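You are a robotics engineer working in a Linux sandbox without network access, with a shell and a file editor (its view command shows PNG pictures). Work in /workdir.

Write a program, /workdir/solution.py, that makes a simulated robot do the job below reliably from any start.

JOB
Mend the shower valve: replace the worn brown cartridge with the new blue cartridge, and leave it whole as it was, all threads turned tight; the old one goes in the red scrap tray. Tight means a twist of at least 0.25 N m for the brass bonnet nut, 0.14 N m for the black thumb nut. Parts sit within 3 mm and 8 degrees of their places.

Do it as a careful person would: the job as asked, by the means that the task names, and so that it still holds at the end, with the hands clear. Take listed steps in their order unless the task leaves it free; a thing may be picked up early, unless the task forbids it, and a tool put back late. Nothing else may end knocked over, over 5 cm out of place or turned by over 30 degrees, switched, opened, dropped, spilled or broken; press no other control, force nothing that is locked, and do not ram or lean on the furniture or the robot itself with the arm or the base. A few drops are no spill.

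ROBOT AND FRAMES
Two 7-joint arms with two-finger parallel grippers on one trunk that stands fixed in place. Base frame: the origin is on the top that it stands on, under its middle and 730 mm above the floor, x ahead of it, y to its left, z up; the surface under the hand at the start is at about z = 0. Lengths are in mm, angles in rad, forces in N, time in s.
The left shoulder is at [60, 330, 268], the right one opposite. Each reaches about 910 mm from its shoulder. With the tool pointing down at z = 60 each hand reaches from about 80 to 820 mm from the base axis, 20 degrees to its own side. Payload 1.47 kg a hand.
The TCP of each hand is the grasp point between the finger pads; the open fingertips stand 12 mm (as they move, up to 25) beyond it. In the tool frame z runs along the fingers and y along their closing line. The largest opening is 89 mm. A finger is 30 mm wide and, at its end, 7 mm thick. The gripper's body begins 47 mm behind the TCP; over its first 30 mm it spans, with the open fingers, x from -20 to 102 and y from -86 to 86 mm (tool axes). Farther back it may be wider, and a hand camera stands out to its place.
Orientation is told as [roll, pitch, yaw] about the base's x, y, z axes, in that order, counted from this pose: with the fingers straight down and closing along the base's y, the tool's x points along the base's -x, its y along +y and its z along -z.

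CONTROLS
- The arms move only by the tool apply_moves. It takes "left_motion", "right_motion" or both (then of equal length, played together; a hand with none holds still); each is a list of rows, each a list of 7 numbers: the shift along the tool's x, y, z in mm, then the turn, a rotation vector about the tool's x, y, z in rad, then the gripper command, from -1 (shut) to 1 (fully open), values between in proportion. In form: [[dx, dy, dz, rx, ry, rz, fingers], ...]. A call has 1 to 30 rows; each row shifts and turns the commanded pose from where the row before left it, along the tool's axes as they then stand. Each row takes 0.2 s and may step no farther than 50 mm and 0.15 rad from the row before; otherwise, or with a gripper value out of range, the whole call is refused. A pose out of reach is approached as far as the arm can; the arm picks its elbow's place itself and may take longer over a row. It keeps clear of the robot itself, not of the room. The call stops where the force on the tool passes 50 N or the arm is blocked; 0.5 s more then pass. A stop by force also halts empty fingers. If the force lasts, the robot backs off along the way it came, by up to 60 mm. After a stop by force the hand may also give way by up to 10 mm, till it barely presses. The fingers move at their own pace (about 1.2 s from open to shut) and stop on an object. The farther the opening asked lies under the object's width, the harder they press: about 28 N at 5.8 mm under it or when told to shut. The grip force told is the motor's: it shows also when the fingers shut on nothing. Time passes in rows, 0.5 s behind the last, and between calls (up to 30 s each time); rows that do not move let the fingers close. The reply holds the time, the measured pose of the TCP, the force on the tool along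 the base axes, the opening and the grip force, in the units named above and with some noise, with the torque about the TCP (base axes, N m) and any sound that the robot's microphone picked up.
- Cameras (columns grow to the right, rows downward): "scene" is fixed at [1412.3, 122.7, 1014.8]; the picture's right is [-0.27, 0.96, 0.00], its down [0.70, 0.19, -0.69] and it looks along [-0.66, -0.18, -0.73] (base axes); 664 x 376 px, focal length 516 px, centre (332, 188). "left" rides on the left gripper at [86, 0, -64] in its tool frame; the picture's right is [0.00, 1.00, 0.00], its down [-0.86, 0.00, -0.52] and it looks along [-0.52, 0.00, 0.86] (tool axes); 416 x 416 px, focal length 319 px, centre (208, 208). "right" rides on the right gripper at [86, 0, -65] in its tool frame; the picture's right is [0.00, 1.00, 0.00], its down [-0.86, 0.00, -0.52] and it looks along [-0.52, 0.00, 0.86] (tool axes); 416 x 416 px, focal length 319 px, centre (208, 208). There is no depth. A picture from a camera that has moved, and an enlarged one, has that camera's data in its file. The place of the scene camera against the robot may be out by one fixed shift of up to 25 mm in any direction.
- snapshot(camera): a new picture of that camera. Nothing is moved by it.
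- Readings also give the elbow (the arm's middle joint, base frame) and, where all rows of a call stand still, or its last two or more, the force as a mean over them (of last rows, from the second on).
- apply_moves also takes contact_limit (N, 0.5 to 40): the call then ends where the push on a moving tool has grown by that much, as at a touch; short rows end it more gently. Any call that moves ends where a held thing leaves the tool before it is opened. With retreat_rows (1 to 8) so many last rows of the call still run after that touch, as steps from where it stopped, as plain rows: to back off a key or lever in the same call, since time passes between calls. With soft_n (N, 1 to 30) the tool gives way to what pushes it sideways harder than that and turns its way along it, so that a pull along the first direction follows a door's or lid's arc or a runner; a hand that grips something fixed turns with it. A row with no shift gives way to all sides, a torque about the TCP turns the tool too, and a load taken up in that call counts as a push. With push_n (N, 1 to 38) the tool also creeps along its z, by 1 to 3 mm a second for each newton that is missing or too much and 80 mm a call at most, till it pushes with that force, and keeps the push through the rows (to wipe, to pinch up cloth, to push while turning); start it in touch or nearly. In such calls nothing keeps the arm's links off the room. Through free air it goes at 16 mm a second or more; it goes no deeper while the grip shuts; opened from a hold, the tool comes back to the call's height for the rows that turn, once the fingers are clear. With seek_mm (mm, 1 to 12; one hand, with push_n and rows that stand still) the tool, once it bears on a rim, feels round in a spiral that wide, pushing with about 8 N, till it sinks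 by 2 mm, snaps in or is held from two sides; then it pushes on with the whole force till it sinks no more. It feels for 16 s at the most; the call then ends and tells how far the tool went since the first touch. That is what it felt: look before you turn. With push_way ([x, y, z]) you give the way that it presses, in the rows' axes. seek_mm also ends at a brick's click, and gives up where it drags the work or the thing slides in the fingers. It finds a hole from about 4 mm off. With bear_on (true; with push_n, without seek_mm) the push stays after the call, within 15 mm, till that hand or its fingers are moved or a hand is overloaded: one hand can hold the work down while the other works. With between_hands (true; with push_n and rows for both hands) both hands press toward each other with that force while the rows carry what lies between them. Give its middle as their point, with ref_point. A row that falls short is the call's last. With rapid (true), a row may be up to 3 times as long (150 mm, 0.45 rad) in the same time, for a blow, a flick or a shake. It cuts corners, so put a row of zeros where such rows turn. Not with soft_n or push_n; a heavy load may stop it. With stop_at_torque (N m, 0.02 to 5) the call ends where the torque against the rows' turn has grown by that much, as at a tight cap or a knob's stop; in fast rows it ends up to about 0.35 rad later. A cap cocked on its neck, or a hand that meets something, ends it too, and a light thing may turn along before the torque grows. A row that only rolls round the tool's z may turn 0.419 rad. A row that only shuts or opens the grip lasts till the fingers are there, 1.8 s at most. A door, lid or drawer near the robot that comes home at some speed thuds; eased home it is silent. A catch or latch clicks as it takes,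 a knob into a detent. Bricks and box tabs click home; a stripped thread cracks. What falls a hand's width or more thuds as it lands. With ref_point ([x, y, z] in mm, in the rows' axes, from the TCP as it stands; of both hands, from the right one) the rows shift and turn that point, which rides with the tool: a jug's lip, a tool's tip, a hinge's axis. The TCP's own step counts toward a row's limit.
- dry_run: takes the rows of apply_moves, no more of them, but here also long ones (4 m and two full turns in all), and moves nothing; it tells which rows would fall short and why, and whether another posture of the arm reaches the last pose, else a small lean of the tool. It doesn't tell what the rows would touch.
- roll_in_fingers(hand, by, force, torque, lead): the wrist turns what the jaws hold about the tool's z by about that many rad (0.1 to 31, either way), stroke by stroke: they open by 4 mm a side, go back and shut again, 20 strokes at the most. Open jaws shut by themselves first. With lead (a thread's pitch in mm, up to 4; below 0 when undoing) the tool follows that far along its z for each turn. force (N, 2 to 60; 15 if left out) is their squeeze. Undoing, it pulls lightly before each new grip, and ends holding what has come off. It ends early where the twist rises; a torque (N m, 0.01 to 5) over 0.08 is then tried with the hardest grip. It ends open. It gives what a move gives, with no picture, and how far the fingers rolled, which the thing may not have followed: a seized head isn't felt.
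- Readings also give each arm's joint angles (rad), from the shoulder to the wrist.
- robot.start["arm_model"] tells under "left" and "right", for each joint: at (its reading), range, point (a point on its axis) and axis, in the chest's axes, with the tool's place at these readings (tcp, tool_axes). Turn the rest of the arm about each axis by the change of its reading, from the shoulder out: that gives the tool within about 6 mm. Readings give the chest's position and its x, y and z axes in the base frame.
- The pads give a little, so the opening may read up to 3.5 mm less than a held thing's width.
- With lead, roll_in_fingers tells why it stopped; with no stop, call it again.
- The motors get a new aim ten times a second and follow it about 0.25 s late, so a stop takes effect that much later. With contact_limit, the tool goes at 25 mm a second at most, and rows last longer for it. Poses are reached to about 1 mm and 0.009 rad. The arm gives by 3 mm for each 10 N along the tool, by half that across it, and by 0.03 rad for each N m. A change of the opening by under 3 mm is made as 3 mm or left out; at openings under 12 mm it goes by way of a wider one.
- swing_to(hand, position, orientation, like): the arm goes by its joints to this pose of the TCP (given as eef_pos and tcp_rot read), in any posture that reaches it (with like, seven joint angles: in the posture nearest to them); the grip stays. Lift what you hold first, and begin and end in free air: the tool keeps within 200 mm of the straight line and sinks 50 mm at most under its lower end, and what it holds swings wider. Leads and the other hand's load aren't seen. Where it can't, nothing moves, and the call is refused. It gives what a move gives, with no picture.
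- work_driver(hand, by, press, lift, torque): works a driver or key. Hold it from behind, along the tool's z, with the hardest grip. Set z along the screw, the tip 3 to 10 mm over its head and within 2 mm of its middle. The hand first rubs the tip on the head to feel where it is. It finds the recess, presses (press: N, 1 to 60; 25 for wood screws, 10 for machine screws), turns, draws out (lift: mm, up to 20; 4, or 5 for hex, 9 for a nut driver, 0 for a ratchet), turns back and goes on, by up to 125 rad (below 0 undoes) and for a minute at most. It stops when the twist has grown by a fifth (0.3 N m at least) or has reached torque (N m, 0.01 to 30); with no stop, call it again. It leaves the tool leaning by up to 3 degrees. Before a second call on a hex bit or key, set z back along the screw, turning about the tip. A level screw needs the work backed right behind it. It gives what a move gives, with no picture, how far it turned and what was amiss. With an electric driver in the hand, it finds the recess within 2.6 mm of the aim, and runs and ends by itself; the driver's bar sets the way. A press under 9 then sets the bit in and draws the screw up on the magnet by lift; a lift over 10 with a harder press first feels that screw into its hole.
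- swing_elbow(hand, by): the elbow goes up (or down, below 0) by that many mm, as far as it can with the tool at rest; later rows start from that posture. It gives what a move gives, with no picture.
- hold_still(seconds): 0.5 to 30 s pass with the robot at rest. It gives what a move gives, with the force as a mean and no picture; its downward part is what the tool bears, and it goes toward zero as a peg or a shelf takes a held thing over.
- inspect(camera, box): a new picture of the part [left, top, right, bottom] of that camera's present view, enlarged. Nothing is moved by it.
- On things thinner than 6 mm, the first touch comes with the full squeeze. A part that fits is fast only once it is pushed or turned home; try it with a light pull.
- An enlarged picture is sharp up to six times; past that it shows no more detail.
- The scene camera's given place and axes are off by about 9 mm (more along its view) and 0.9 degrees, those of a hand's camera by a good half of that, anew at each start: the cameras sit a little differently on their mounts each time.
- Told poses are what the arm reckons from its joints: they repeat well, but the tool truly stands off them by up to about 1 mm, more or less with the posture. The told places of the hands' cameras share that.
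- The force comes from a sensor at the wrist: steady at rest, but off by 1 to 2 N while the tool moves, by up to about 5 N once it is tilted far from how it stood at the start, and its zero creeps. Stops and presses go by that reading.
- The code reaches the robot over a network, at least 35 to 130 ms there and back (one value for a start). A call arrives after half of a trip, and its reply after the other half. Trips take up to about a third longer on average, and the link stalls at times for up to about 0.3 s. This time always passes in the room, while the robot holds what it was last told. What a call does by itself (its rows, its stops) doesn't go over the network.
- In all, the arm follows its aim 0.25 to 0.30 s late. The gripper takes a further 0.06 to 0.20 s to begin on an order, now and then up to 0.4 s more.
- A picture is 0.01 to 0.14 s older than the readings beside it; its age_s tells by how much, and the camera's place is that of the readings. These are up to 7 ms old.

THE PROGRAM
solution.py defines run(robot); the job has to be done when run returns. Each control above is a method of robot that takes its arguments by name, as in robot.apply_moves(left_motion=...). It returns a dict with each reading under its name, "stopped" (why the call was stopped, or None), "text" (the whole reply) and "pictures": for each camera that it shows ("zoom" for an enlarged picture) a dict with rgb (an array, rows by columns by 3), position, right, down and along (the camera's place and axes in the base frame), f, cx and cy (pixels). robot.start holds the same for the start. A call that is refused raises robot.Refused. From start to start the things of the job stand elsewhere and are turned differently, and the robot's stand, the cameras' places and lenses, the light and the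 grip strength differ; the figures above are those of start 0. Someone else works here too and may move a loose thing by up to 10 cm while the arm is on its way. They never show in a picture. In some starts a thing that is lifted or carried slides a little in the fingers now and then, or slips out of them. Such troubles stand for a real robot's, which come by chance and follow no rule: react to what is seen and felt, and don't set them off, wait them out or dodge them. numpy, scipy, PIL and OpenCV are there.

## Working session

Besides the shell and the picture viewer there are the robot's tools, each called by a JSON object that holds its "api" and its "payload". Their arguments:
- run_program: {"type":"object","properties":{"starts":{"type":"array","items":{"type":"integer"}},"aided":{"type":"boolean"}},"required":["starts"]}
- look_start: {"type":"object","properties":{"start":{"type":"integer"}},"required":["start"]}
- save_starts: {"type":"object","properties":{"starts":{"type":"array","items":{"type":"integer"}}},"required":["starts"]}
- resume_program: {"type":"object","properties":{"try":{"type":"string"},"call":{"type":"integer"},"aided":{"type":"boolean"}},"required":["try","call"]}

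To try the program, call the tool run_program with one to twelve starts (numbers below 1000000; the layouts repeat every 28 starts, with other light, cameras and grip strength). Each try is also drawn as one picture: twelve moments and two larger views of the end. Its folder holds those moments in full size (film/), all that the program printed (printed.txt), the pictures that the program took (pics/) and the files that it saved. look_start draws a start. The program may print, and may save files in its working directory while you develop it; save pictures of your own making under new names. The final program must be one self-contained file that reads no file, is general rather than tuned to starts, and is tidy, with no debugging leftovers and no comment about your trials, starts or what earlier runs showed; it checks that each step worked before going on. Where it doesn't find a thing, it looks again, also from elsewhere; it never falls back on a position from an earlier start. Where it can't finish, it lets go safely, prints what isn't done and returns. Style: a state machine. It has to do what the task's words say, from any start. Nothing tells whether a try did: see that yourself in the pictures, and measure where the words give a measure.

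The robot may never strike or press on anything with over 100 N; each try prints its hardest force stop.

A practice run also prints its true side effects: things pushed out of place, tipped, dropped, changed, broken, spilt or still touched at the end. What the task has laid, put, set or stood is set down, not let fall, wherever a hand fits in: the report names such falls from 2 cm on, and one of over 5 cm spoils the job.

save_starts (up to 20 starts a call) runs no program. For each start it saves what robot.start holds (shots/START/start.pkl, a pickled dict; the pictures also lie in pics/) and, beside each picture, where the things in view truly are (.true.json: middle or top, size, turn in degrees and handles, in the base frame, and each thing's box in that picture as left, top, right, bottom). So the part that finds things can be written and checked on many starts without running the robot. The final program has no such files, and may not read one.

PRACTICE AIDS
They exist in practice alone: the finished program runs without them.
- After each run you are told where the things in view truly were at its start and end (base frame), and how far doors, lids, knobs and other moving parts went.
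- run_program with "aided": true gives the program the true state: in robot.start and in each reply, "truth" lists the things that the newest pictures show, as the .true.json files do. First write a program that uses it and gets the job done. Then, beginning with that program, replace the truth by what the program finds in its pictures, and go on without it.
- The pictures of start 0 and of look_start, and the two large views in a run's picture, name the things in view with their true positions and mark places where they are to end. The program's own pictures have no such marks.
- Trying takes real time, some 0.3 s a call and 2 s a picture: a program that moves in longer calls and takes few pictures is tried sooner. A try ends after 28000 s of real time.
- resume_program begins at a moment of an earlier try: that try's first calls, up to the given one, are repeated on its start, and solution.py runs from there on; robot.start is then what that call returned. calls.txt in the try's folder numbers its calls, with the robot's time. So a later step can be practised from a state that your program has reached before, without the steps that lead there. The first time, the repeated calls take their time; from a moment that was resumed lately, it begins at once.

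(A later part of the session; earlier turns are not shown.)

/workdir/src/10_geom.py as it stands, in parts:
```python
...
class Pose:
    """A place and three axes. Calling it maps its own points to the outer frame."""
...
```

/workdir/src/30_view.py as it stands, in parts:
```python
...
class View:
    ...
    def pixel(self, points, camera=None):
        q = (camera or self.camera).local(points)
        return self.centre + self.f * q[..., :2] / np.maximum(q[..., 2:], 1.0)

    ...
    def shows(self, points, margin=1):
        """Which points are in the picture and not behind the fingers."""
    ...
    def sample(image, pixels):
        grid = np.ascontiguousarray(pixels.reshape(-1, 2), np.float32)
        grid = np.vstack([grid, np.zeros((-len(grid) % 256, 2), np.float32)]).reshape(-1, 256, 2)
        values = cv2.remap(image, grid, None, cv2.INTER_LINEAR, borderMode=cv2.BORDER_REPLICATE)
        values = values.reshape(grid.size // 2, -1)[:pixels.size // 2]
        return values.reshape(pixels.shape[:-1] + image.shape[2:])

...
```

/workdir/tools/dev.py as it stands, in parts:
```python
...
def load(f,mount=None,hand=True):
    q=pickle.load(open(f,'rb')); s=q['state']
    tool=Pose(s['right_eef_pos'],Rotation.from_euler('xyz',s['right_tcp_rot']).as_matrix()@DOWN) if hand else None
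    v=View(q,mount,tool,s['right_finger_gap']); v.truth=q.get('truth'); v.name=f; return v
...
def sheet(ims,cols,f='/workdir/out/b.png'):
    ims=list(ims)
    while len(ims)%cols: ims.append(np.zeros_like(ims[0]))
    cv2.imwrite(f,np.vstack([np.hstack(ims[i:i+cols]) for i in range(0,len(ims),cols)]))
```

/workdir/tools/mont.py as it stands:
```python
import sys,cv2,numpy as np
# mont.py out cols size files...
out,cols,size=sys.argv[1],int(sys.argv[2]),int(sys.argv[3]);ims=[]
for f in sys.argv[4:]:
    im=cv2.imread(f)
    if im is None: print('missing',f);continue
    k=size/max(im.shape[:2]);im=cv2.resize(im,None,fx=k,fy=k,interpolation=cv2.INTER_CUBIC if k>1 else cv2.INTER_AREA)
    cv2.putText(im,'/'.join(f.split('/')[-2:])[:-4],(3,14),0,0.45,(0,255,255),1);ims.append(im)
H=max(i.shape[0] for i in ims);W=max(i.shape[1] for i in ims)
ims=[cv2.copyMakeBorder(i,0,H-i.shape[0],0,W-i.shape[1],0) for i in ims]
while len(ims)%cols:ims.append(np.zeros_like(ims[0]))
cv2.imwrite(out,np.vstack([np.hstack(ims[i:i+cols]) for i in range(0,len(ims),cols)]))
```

View /workdir/out/a.png

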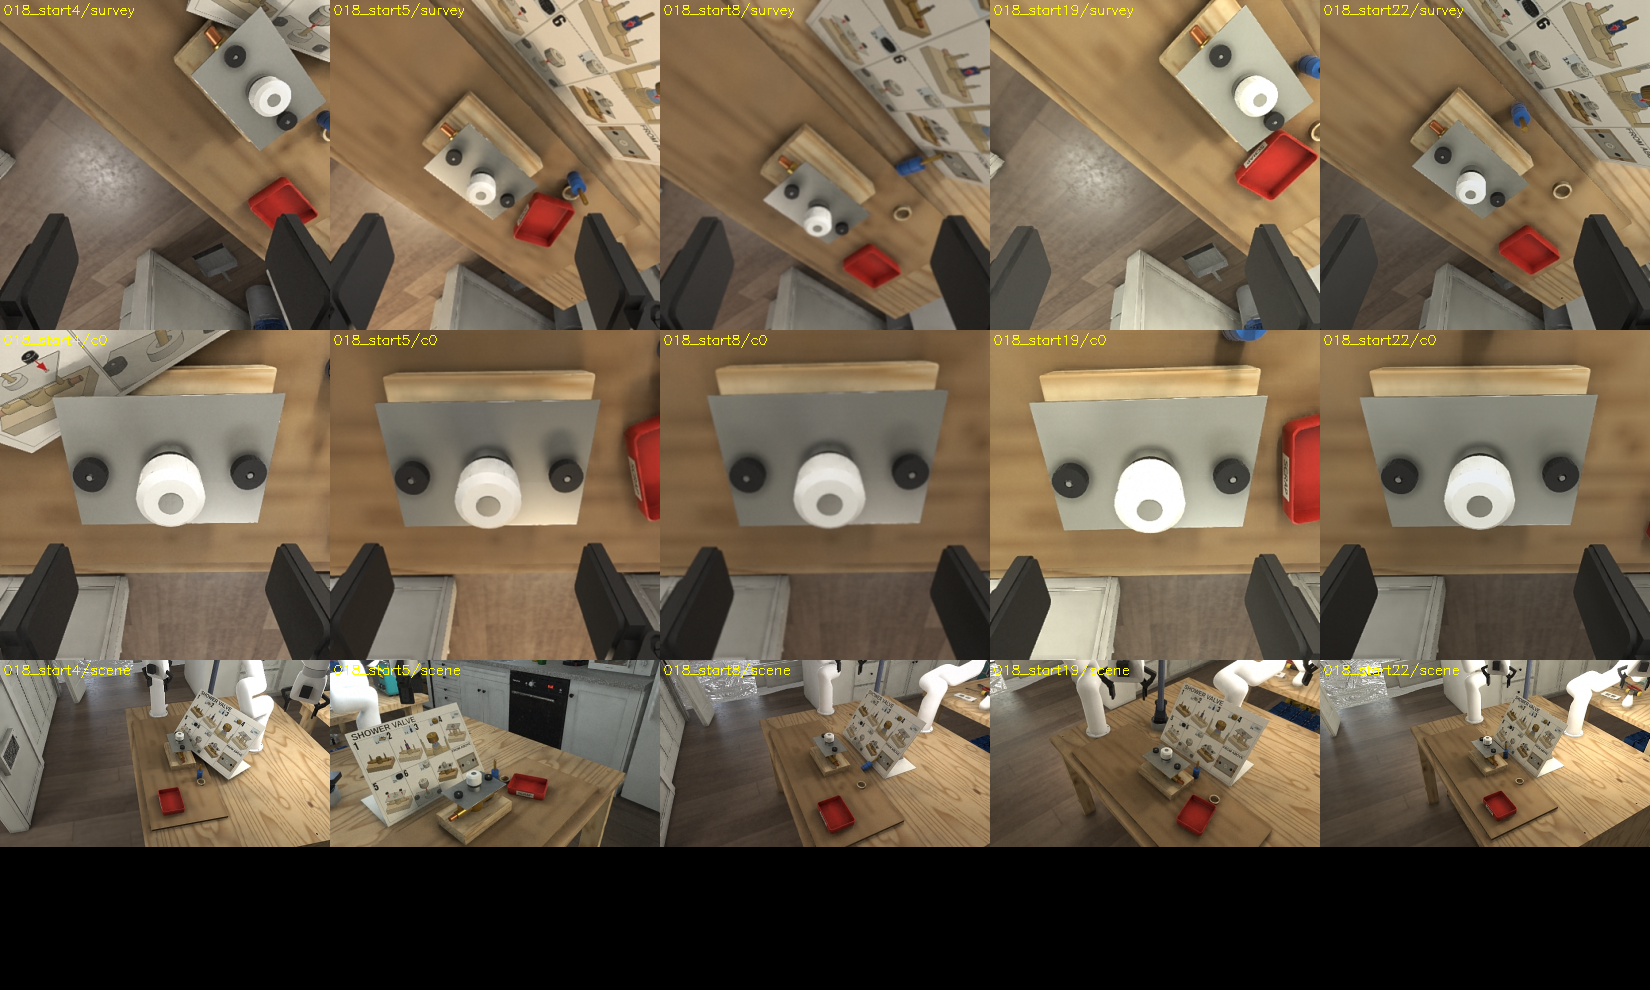

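```bash
cd /workdir/tools; cat > t5.py <<'E'
from dev import *
import json
M=pickle.load(open('/workdir/out/mounts.pkl','rb'))
def feats(rgb,board):
    L=np.log((rgb+6.)/(board+6.)); return np.stack([L[...,0]-L[...,2],L[...,1]-(L[...,0]+L[...,2])/2,L.mean(-1)],-1)
ims=[]
for s in M:
    V=Pose(*M[s][:2]); m=Pose(*M[s][2:])
    if V.R[0,0]<0: V=Pose(V.p,V.R@rot(Z*np.pi))
    v=load(f'/workdir/runs/018_start{s}/survey.pkl',m)
    g=np.mgrid[-1:1:7j,-1:1:7j].reshape(2,-1).T
    for n in ('survey','c0','c2','c4'):
        w=load(f'/workdir/runs/018_start{s}/{n}.pkl',m)
        P=V(np.c_[g*(200,180),12+0*g[:,0]]); k=w.shows(P)&((np.abs(g[:,0])>.6)|(g[:,1]<-.5))
        b=np.median(w.sample(w.rgb.astype(np.float32),w.pixel(P[k])),0); print(s,n,b,k.sum())
        if n=='survey':B=b
    F=feats(cv2.GaussianBlur(v.rgb.astype(np.float32),(0,0),.8),B)
    ims+=[v.rgb[:,:,::-1]]+[cv2.applyColorMap(np.clip(128+F[...,i]*k,0,255).astype(np.uint8),cv2.COLORMAP_TURBO) for i,k in enumerate((128,400,128))]
for n in ('v2','old0','new1'):
    v=load(f'/workdir/runs/019_start5/{n}.pkl'); F=feats(cv2.GaussianBlur(v.rgb.astype(np.float32),(0,0),.8),vec(135,100,65))
    ims+=[v.rgb[:,:,::-1]]+[cv2.applyColorMap(np.clip(128+F[...,i]*k,0,255).astype(np.uint8),cv2.COLORMAP_TURBO) for i,k in enumerate((128,400,128))]
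sheet([cv2.resize(i,(250,250),interpolation=cv2.INTER_AREA) for i in ims],8)
st=pickle.load(open(f'/workdir/shots/0/start.pkl','rb')); print(st['arm_model']['right'])
E
python t5.py; cd ..; python tools/mont.py out/a.png 2 900 runs/018_start{4,5,8,19}/scene.png
```

```text
4 survey [134.97 108.16  75.66] 23
4 c0 [148.86 118.3   83.34] 22
4 c2 [135.04 127.17 107.52] 14
4 c4 [140.73 111.61  78.65] 27
5 survey [144.   110.72  75.  ] 33
5 c0 [136.89 101.24  68.37] 21
5 c2 [122.73  98.55  65.58] 16
5 c4 [131.08  96.55  66.03] 27
8 survey [122.48  96.95  68.52] 34
8 c0 [118.3   92.5   64.02] 22
8 c2 [121.83  99.53  71.23] 14
8 c4 [124.67  99.21  69.21] 27
19 survey [175.85 139.31  94.49] 23
19 c0 [163.65 132.48  87.66] 22
19 c2 [140.62 113.25  74.62] 15
19 c4 [158.8  126.94  84.96] 27
22 survey [126.   105.28  71.  ] 33
22 c0 [129.   105.    70.35] 21
22 c2 [137.   108.03  75.03] 15
22 c4 [137.81 110.35  77.75] 27
{'at': [1.06727, -0.54437, -0.41556, 2.15251, -0.20996, 1.49383, -2.41728], 'range': [[-3.05433, 3.05433], [-2.02458, 2.05949], [-3.05433, 3.05433], [-0.05236, 3.15905], [-3.05433, 3.05433], [-1.65806, 3.10669], [-3.05433, 3.05433]], 'point': [[60.0, -330.0, 0.0], [60.0, -330.0, 0.0], [-13.2, -462.9, 250.7], [25.2, -437.2, 275.6], [296.4, -219.8, 325.7], [296.4, -219.8, 325.7], [353.5, -169.3, 228.9]], 'axis': [[0.0, 0.0, 1.0], [-0.8759, 0.4824, 0.0], [-0.2499, -0.4536, 0.8554], [-0.6348, 0.7439, 0.2091], [0.7482, 0.6593, -0.0742], [-0.6611, 0.7503, 0.0013], [0.0012, 0.0027, -1.0]], 'slides': [False, False, False, False, False, False, False], 'tcp': [353.7, -168.9, 79.1], 'tool_axes': [[-1.0, 0.0021, -0.0012], [0.0021, 1.0, 0.0027], [0.0012, 0.0027, -1.0]]}
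```

View /workdir/out/b.png

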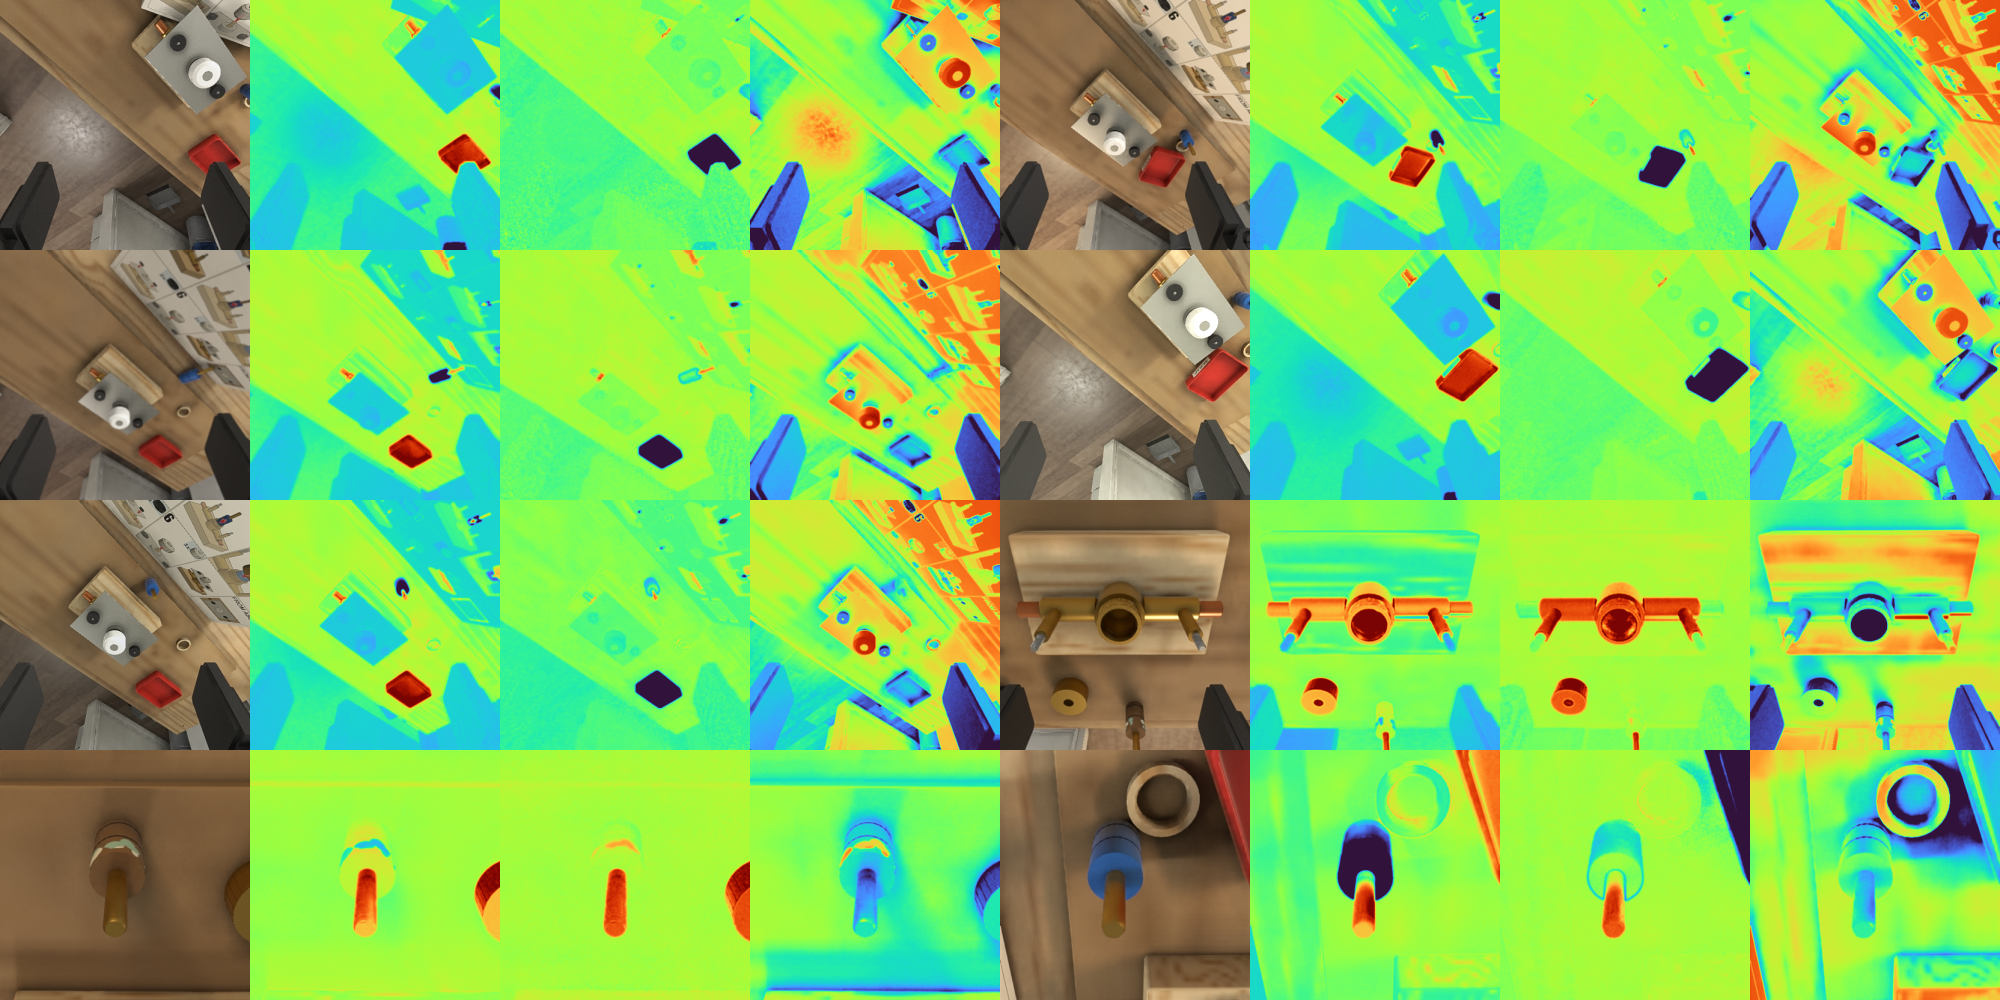

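View /workdir/out/a.png

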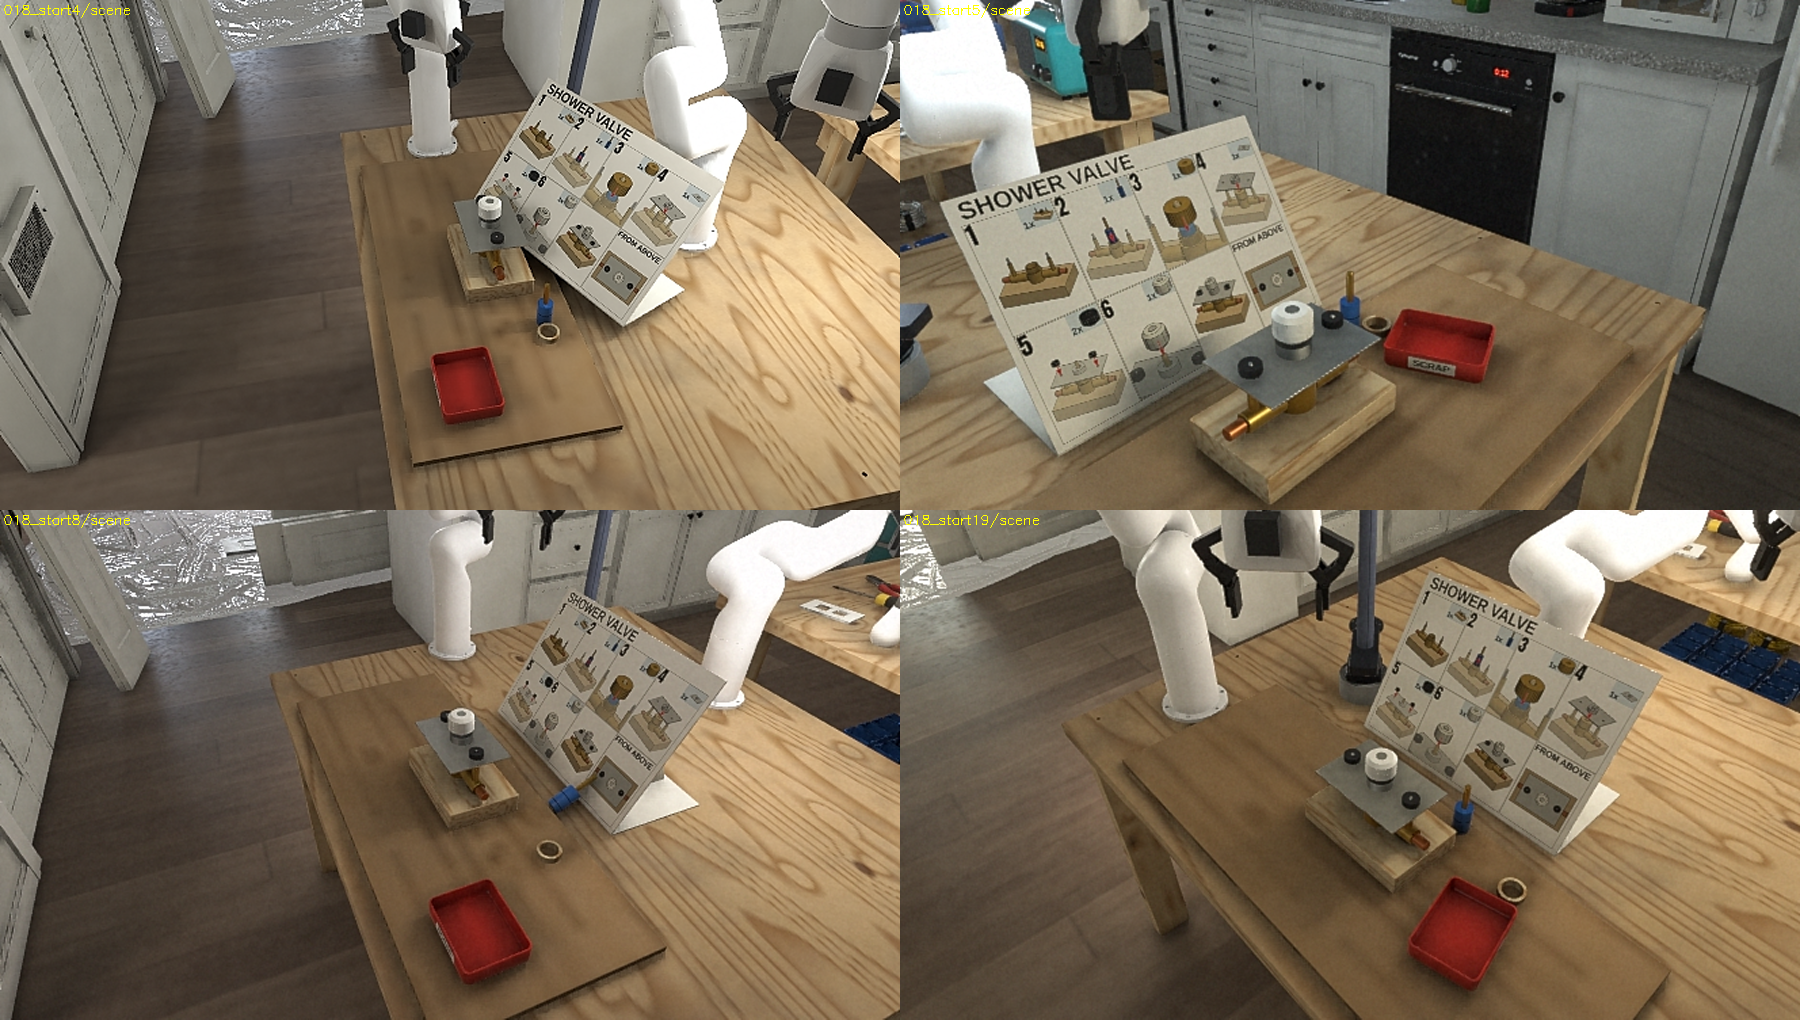

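```bash
cd /workdir; python - <<'E'
import json,glob
for s in range(28):
    T={}
    for f in glob.glob(f'/workdir/shots/{s}/**/*.true.json',recursive=True):
        for t in json.load(open(f))['things']: T[t['name']]=t
    t=T.get('red scrap tray'); b=T.get('new blue cartridge',{}); l=T['leaflet']; v=T['shower valve']; bd=T.get('shower valve board',{})
    print(s,v['centre'][:2],v['yaw'],bd.get('centre'),'| tray',{k:t[k] for k in t if k not in('box','name')} if t else None,'| blue',b.get('centre'),b.get('tilt'),'| leaf',l['centre'],l['yaw'],l['tilt'])
E
cat runs/017_start5/printed.txt | cut -c1-330 | head -40; grep -h "roll_in" runs/01[0-6]_start5/printed.txt | cut -c1-500 | head -20
```

```text
0 [523.0, -106.0] 45.0 [559.0, -141.0, 12.0] | tray {'top': [813.0, 28.0, 16.0], 'size': [120.0, 90.0], 'yaw': 45.0} | blue [602.0, 57.0, 60.0] 0 | leaf [350.0, 67.0, 133.0] 46.0 0
1 [523.0, -106.0] 45.0 [559.0, -141.0, 12.0] | tray {'top': [813.0, 28.0, 16.0], 'size': [120.0, 90.0], 'yaw': 45.0} | blue [605.0, 111.0, 60.0] 0 | leaf [326.0, 86.0, 133.0] 44.0 0
2 [523.0, -106.0] 45.0 [559.0, -141.0, 12.0] | tray {'top': [708.0, 125.0, 16.0], 'size': [120.0, 90.0], 'yaw': 133.0} | blue [462.0, -19.0, 60.0] 0 | leaf [342.0, 78.0, 133.0] 45.0 0
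3 [453.0, 35.0] 45.0 [488.0, 0.0, 12.0] | tray {'centre': [623.0, 272.0, 27.0], 'size': [130.0, 100.0, 30.0], 'yaw': -58.0, 'tilt': 0, 'foot_top_z': [12.0, 42.0]} | blue [519.0, 232.0, 60.0] 0 | leaf [227.0, 259.0, 133.0] 50.0 0
4 [382.0, 35.0] 45.0 None | tray {'centre': [672.0, 170.0, 27.0], 'size': [130.0, 100.0, 30.0], 'yaw': 45.0, 'tilt': 0, 'foot_top_z': [12.0, 42.0]} | blue [462.0, 204.0, 60.0] 0 | leaf [245.0, 177.0, 162.0] 73.0 10
5 [523.0, -106.0] 45.0 [559.0, -141.0, 12.0] | tray {'top': [709.0, 27.0, 16.0], 'size': [120.0, 90.0], 'yaw': -21.0} | blue [592.0, 84.0, 60.0] 0 | leaf [337.0, 84.0, 133.0] 46.0 0
6 [594.0, -106.0] 45.0 None | tray {'top': [884.0, 28.0, 16.0], 'size': [120.0, 90.0], 'yaw': 45.0} | blue [650.0, 97.0, 60.0] 0 | leaf [400.0, 93.0, 133.0] 47.0 0
7 [523.0, -106.0] 45.0 [559.0, -141.0, 12.0] | tray {'top': [813.0, 28.0, 16.0], 'size': [120.0, 90.0], 'yaw': 45.0} | blue [593.0, 118.0, 60.0] 0 | leaf [340.0, 77.0, 133.0] 45.0 0
8 [594.0, -106.0] 45.0 [629.0, -141.0, 12.0] | tray {'top': [884.0, 28.0, 16.0], 'size': [120.0, 90.0], 'yaw': 45.0} | blue [557.0, 95.0, 33.0] 63 | leaf [393.0, 93.0, 133.0] 45.0 0
9 [594.0, -106.0] 45.0 None | tray {'top': [884.0, 28.0, 16.0], 'size': [120.0, 90.0], 'yaw': 45.0} | blue [650.0, 70.0, 60.0] 0 | leaf [383.0, 108.0, 133.0] 41.0 0
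10 [594.0, -106.0] 45.0 [629.0, -141.0, 12.0] | tray {'top': [884.0, 28.0, 16.0], 'size': [120.0, 90.0], 'yaw': 45.0} | blue [622.0, 161.0, 33.0] 63 | leaf [394.0, 90.0, 133.0] 46.0 0
11 [523.0, -106.0] 45.0 [559.0, -141.0, 12.0] | tray {'top': [813.0, 28.0, 16.0], 'size': [120.0, 90.0], 'yaw': 45.0} | blue [566.0, 63.0, 60.0] 0 | leaf [349.0, 71.0, 133.0] 47.0 0
12 [523.0, -106.0] 45.0 [559.0, -141.0, 12.0] | tray {'top': [813.0, 28.0, 16.0], 'size': [120.0, 90.0], 'yaw': 45.0} | blue [583.0, 45.0, 60.0] 0 | leaf [328.0, 91.0, 133.0] 44.0 0
13 [523.0, -35.0] 45.0 None | tray {'top': [813.0, 99.0, 16.0], 'size': [120.0, 90.0], 'yaw': 45.0} | blue [561.0, 228.0, 41.0] 48 | leaf [345.0, 149.0, 133.0] 45.0 0
14 [523.0, -106.0] 45.0 [559.0, -141.0, 12.0] | tray {'top': [813.0, 28.0, 16.0], 'size': [120.0, 90.0], 'yaw': 45.0} | blue [523.0, 33.0, 60.0] 0 | leaf [340.0, 77.0, 133.0] 45.0 0
15 [523.0, -106.0] 45.0 [559.0, -141.0, 12.0] | tray {'top': [813.0, 28.0, 16.0], 'size': [120.0, 90.0], 'yaw': 45.0} | blue [561.0, 97.0, 60.0] 0 | leaf [340.0, 77.0, 133.0] 45.0 0
16 [488.0, -71.0] 45.0 [523.0, -106.0, 12.0] | tray {'top': [778.0, 64.0, 16.0], 'size': [120.0, 90.0], 'yaw': 45.0} | blue [500.0, 101.0, 60.0] 0 | leaf [307.0, 122.0, 133.0] 46.0 0
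17 [594.0, -106.0] 45.0 [629.0, -141.0, 12.0] | tray {'top': [884.0, 28.0, 16.0], 'size': [120.0, 90.0], 'yaw': 45.0} | blue [571.0, 33.0, 60.0] 0 | leaf [388.0, 94.0, 133.0] 43.0 0
18 [523.0, -106.0] 45.0 [559.0, -141.0, 12.0] | tray {'top': [813.0, 28.0, 16.0], 'size': [120.0, 90.0], 'yaw': 45.0} | blue [615.0, 116.0, 60.0] 0 | leaf [348.0, 71.0, 133.0] 44.0 0
19 [382.0, 35.0] 45.0 [417.0, 0.0, 12.0] | tray {'centre': [561.0, 151.0, 27.0], 'size': [130.0, 100.0, 30.0], 'yaw': -31.0, 'tilt': 0, 'foot_top_z': [12.0, 42.0]} | blue [369.0, 164.0, 60.0] 0 | leaf [194.0, 221.0, 133.0] 46.0 0
20 [594.0, -106.0] 45.0 [629.0, -141.0, 12.0] | tray {'top': [884.0, 28.0, 16.0], 'size': [120.0, 90.0], 'yaw': 45.0} | blue [660.0, 82.0, 60.0] 0 | leaf [378.0, 105.0, 133.0] 43.0 0
21 [488.0, -71.0] 45.0 [523.0, -106.0, 12.0] | tray {'top': [778.0, 64.0, 16.0], 'size': [120.0, 90.0], 'yaw': 45.0} | blue [455.0, 49.0, 60.0] 0 | leaf [305.0, 112.0, 133.0] 45.0 0
22 [523.0, -106.0] 45.0 [559.0, -141.0, 12.0] | tray {'top': [813.0, 28.0, 16.0], 'size': [120.0, 90.0], 'yaw': 45.0} | blue [449.0, -23.0, 60.0] 0 | leaf [347.0, 75.0, 133.0] 46.0 0
23 [523.0, -106.0] 45.0 [559.0, -141.0, 12.0] | tray {'top': [694.0, 158.0, 16.0], 'size': [120.0, 90.0], 'yaw': 79.0} | blue [473.0, -19.0, 60.0] 0 | leaf [340.0, 77.0, 133.0] 45.0 0
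24 [594.0, -106.0] 45.0 [629.0, -141.0, 12.0] | tray {'top': [884.0, 28.0, 16.0], 'size': [120.0, 90.0], 'yaw': 45.0} | blue [517.0, -28.0, 60.0] 0 | leaf [405.0, 83.0, 133.0] 49.0 0
25 [523.0, -106.0] 45.0 [559.0, -141.0, 12.0] | tray {'top': [813.0, 28.0, 16.0], 'size': [120.0, 90.0], 'yaw': 45.0} | blue [585.0, 105.0, 60.0] 0 | leaf [335.0, 82.0, 133.0] 39.0 0
26 [523.0, -106.0] 45.0 [559.0, -141.0, 12.0] | tray {'top': [813.0, 28.0, 16.0], 'size': [120.0, 90.0], 'yaw': 45.0} | blue [459.0, 55.0, 40.0] 50 | leaf [340.0, 77.0, 133.0] 45.0 0
27 [523.0, -106.0] 45.0 [559.0, -141.0, 12.0] | tray {'top': [813.0, 28.0, 16.0], 'size': [120.0, 90.0], 'yaw': 45.0} | blue [595.0, 94.0, 60.0] 0 | leaf [337.0, 85.0, 133.0] 41.0 0
grip t 624.9 [518.5, -108.0, 118.9] [0.002, 0.005, -2.644] F [0.0, -0.6, 0.9] M [0.04, -0.04, -0.07] gap 47.6 26.7 j7 0.007 []
twist -0.01:-0.15 -0.02:-0.42 -0.05:-0.43 -0.07:-0.10 -0.09:-0.14 -0.12:-0.18 -0.13:-0.14 -0.16:0.06 -0.18:-0.09 -0.20:-0.01 -0.22:-0.03 -0.24:0.01 -0.25:0.02 -0.28:0.01
  T [('brass bonnet n', [518.0, -108.0, 101.0], 153.0, 0)]
twist 0.02:-0.05 0.03:0.02 0.05:0.07 0.07:0.02 0.09:0.04 0.12:0.04 0.13:-0.04 0.15:0.20 0.17:0.33 0.19:0.26 0.21:0.48 0.23:0.27 0.25:0.14 0.26:0.29 0.28:0.72
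  T [('brass bonnet n', [518.0, -108.0, 101.0], 137.0, 0)]
grip t 666.0 [518.5, -108.0, 118.8] [0.002, 0.005, -2.666] F [0.0, -0.1, 0.6] M [0.0, -0.01, 0.0] gap 61.9 0.0 j7 0.03 []
go t 667.2 [518.0, -108.3, 198.6] [0.002, 0.007, -2.667] F [0.0, 0.0, 0.3] M [-0.01, 0.0, -0.01] gap 61.9 0.0 j7 0.005 []
turn t 668.6 [518.5, -108.8, 198.9] [-0.005, 0.003, 2.349] F [-0.1, 0.2, 1.2] M [-0.05, -0.02, 0.0] gap 61.9 0.0 j7 1.258 []
go t 671.5 [340.5, -346.4, 200.5] [0.002, 0.003, 2.358] F [-0.1, 0.3, 0.6] M [-0.06, -0.02, 0.0] gap 61.9 0.0 j7 0.808 []
go t 673.7 [338.1, -345.9, 41.4] [-0.001, -0.007, 2.358] F [0.3, 0.0, 0.7] M [-0.02, 0.03, 0.0] gap 61.9 0.1 j7 0.775 []
grip t 675.1 [338.2, -345.9, 41.6] [-0.004, -0.005, 2.358] F [0.3, -0.1, 0.8] M [0.09, -0.03, 0.01] gap 40.1 28.1 j7 0.775 []
go t 676.5 [337.4, -346.4, 199.2] [-0.002, -0.007, 2.358] F [-0.1, 0.2, -1.2] M [-0.03, -0.02, -0.01] gap 40.1 28.2 j7 0.806 []
go t 679.4 [518.9, -108.8, 200.3] [-0.002, 0.003, 2.354] F [0.3, 0.0, -1.0] M [-0.03, 0.04, -0.01] gap 40.1 27.2 j7 1.26 []
  T [('nickel cover p', [520.0, -110.0, 175.0], 43.0, 0)]
go t 681.2 [519.2, -108.0, 185.2] [-0.002, 0.003, 2.354] F [0.2, -0.2, -1.0] M [0.01, 0.02, 0.0] gap 40.1 27.7 j7 1.264 []
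down t 683.9 [519.7, -108.3, 170.0] [-0.005, 0.003, 2.356] F [-0.3, 0.1, -1.2] M [-0.03, -0.04, 0.0] gap 40.1 28.4 j7 1.264 ['stopped in row 11 (right hand): the force on the tool changed by as much as was asked; the commanded pose now ']
  T [('nickel cover p', [521.0, -109.0, 144.0], 43.0, 0)]
170.0:-0,0,-1 169.9:-1,-0,2 169.7:0,-0,4 168.4:-1,-1,6 167.5:-1,-0,6 167.3:-4,-2,8 165.8:-2,-1,8 164.4:-1,-1,8 163.9:-3,-2,10 161.9:-1,-2,8 161.8:-1,-1,10 159.0:-1,-1,9 159.0:-2,-1,12 159.0:-0,-1,12
press t 694.0 [518.3, -109.6, 159.0] [-0.019, 0.01, 2.356] F [-0.4, -1.4, 12.4] M [0.21, -0.3, 0.08] gap 40.8 27.4 j7 1.264 []
relax t 694.8 [518.6, -109.5, 160.0] [-0.005, 0.005, 2.355] F [-0.8, -0.8, 3.6] M [0.08, -0.09, 0.0] gap 40.8 27.8 j7 1.265 []
relax t 695.6 [518.3, -109.7, 160.3] [0.0, 0.004, 2.354] F [0.5, -0.2, 0.0] M [-0.01, 0.0, 0.01] gap 40.8 27.9 j7 1.267 []
  T [('nickel cover p', [519.0, -110.0, 137.0], 42.0, 8)]
grip t 696.8 [518.4, -109.6, 160.3] [0.0, 0.004, 2.354] F [0.3, 0.1, 0.9] M [-0.04, 0.03, 0.0] gap 55.1 0.1 j7 1.267 []
go t 698.1 [518.1, -107.8, 199.9] [0.003, 0.004, 2.354] F [0.0, -0.3, 0.9] M [0.03, -0.01, 0.0] gap 40.1 0.0 j7 1.264 []
  T [('nickel cover p', [520.0, -110.0, 136.0], 42.0, 10)]
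go t 699.9 [451.7, -289.2, 200.9] [0.003, 0.002, 2.354] F [0.2, 0.1, 1.0] M [-0.03, 0.03, 0.0] gap 40.1 0.1 j7 0.899 []
go t 702.0 [451.4, -289.5, 41.7] [0.005, 0.002, 2.354] F [0.3, -0.1, 0.9] M [0.0, 0.03, 0.0] gap 40.1 0.0 j7 0.899 []
grip t 703.4 [451.1, -289.5, 41.5] [0.005, 0.002, 2.354] F [0.2, 0.0, 0.9] M [-0.01, 0.03, -0.01] gap 23.1 27.7 j7 0.899 []
go t 704.8 [451.5, -288.9, 201.0] [0.005, 0.002, 2.354] F [0.1, 0.2, 0.6] M [-0.05, 0.01, 0.0] gap 23.1 27.5 j7 0.899 []
go t 706.3 [475.4, -149.3, 200.3] [0.005, 0.002, 2.354] F [0.1, -0.2, 0.6] M [0.01, 0.01, -0.01] gap 23.1 27.7 j7 1.197 []
turn t 708.7 [475.2, -150.1, 200.3] [-0.007, -0.004, -0.336] F [0.0, -0.4, 1.0] M [0.04, 0.0, -0.01] gap 23.1 27.7 j7 -2.393 []
go t 709.9 [475.2, -150.0, 171.7] [-0.007, -0.004, -0.336] F [0.3, 0.0, 0.6] M [-0.03, 0.04, 0.0] gap 23.1 27.8 j7 -2.388 []
down t 712.4 [475.8, -150.1, 157.0] [-0.005, -0.002, -0.337] F [1.0, 0.0, 1.7] M [0.04, 0.06, 0.0] gap 23.1 27.8 j7 -2.384 ['stopped in row 10 (right hand): the force on the tool changed by as much as was asked; the commanded pose now ']
  T [('black thumb nu', [476.0, -150.0, 134.0], 93.0, 0), ('black thumb nu', [504.0, -340.0, 19.0], 34.0, 0)]
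still t 713.5 [475.8, -150.1, 157.0] [-0.005, -0.002, -0.337] F [0.4, 0.1, 1.2] M [0.01, 0.01, 0.0] gap 23.1 27.8 j7 -2.384 []
roll_in_fingers t 622.8 [518.4, -108.3, 118.7] [0.002, 0.005, -2.646] F [-0.3, 0.0, 0.9] M [-0.03, -0.05, 0.0] gap 74.5 0.1 j7 0.01 ['fingers rolled: 18.727', 'strokes: 8', 'stopped: the twist at the wrist rose to the torque asked for']
```

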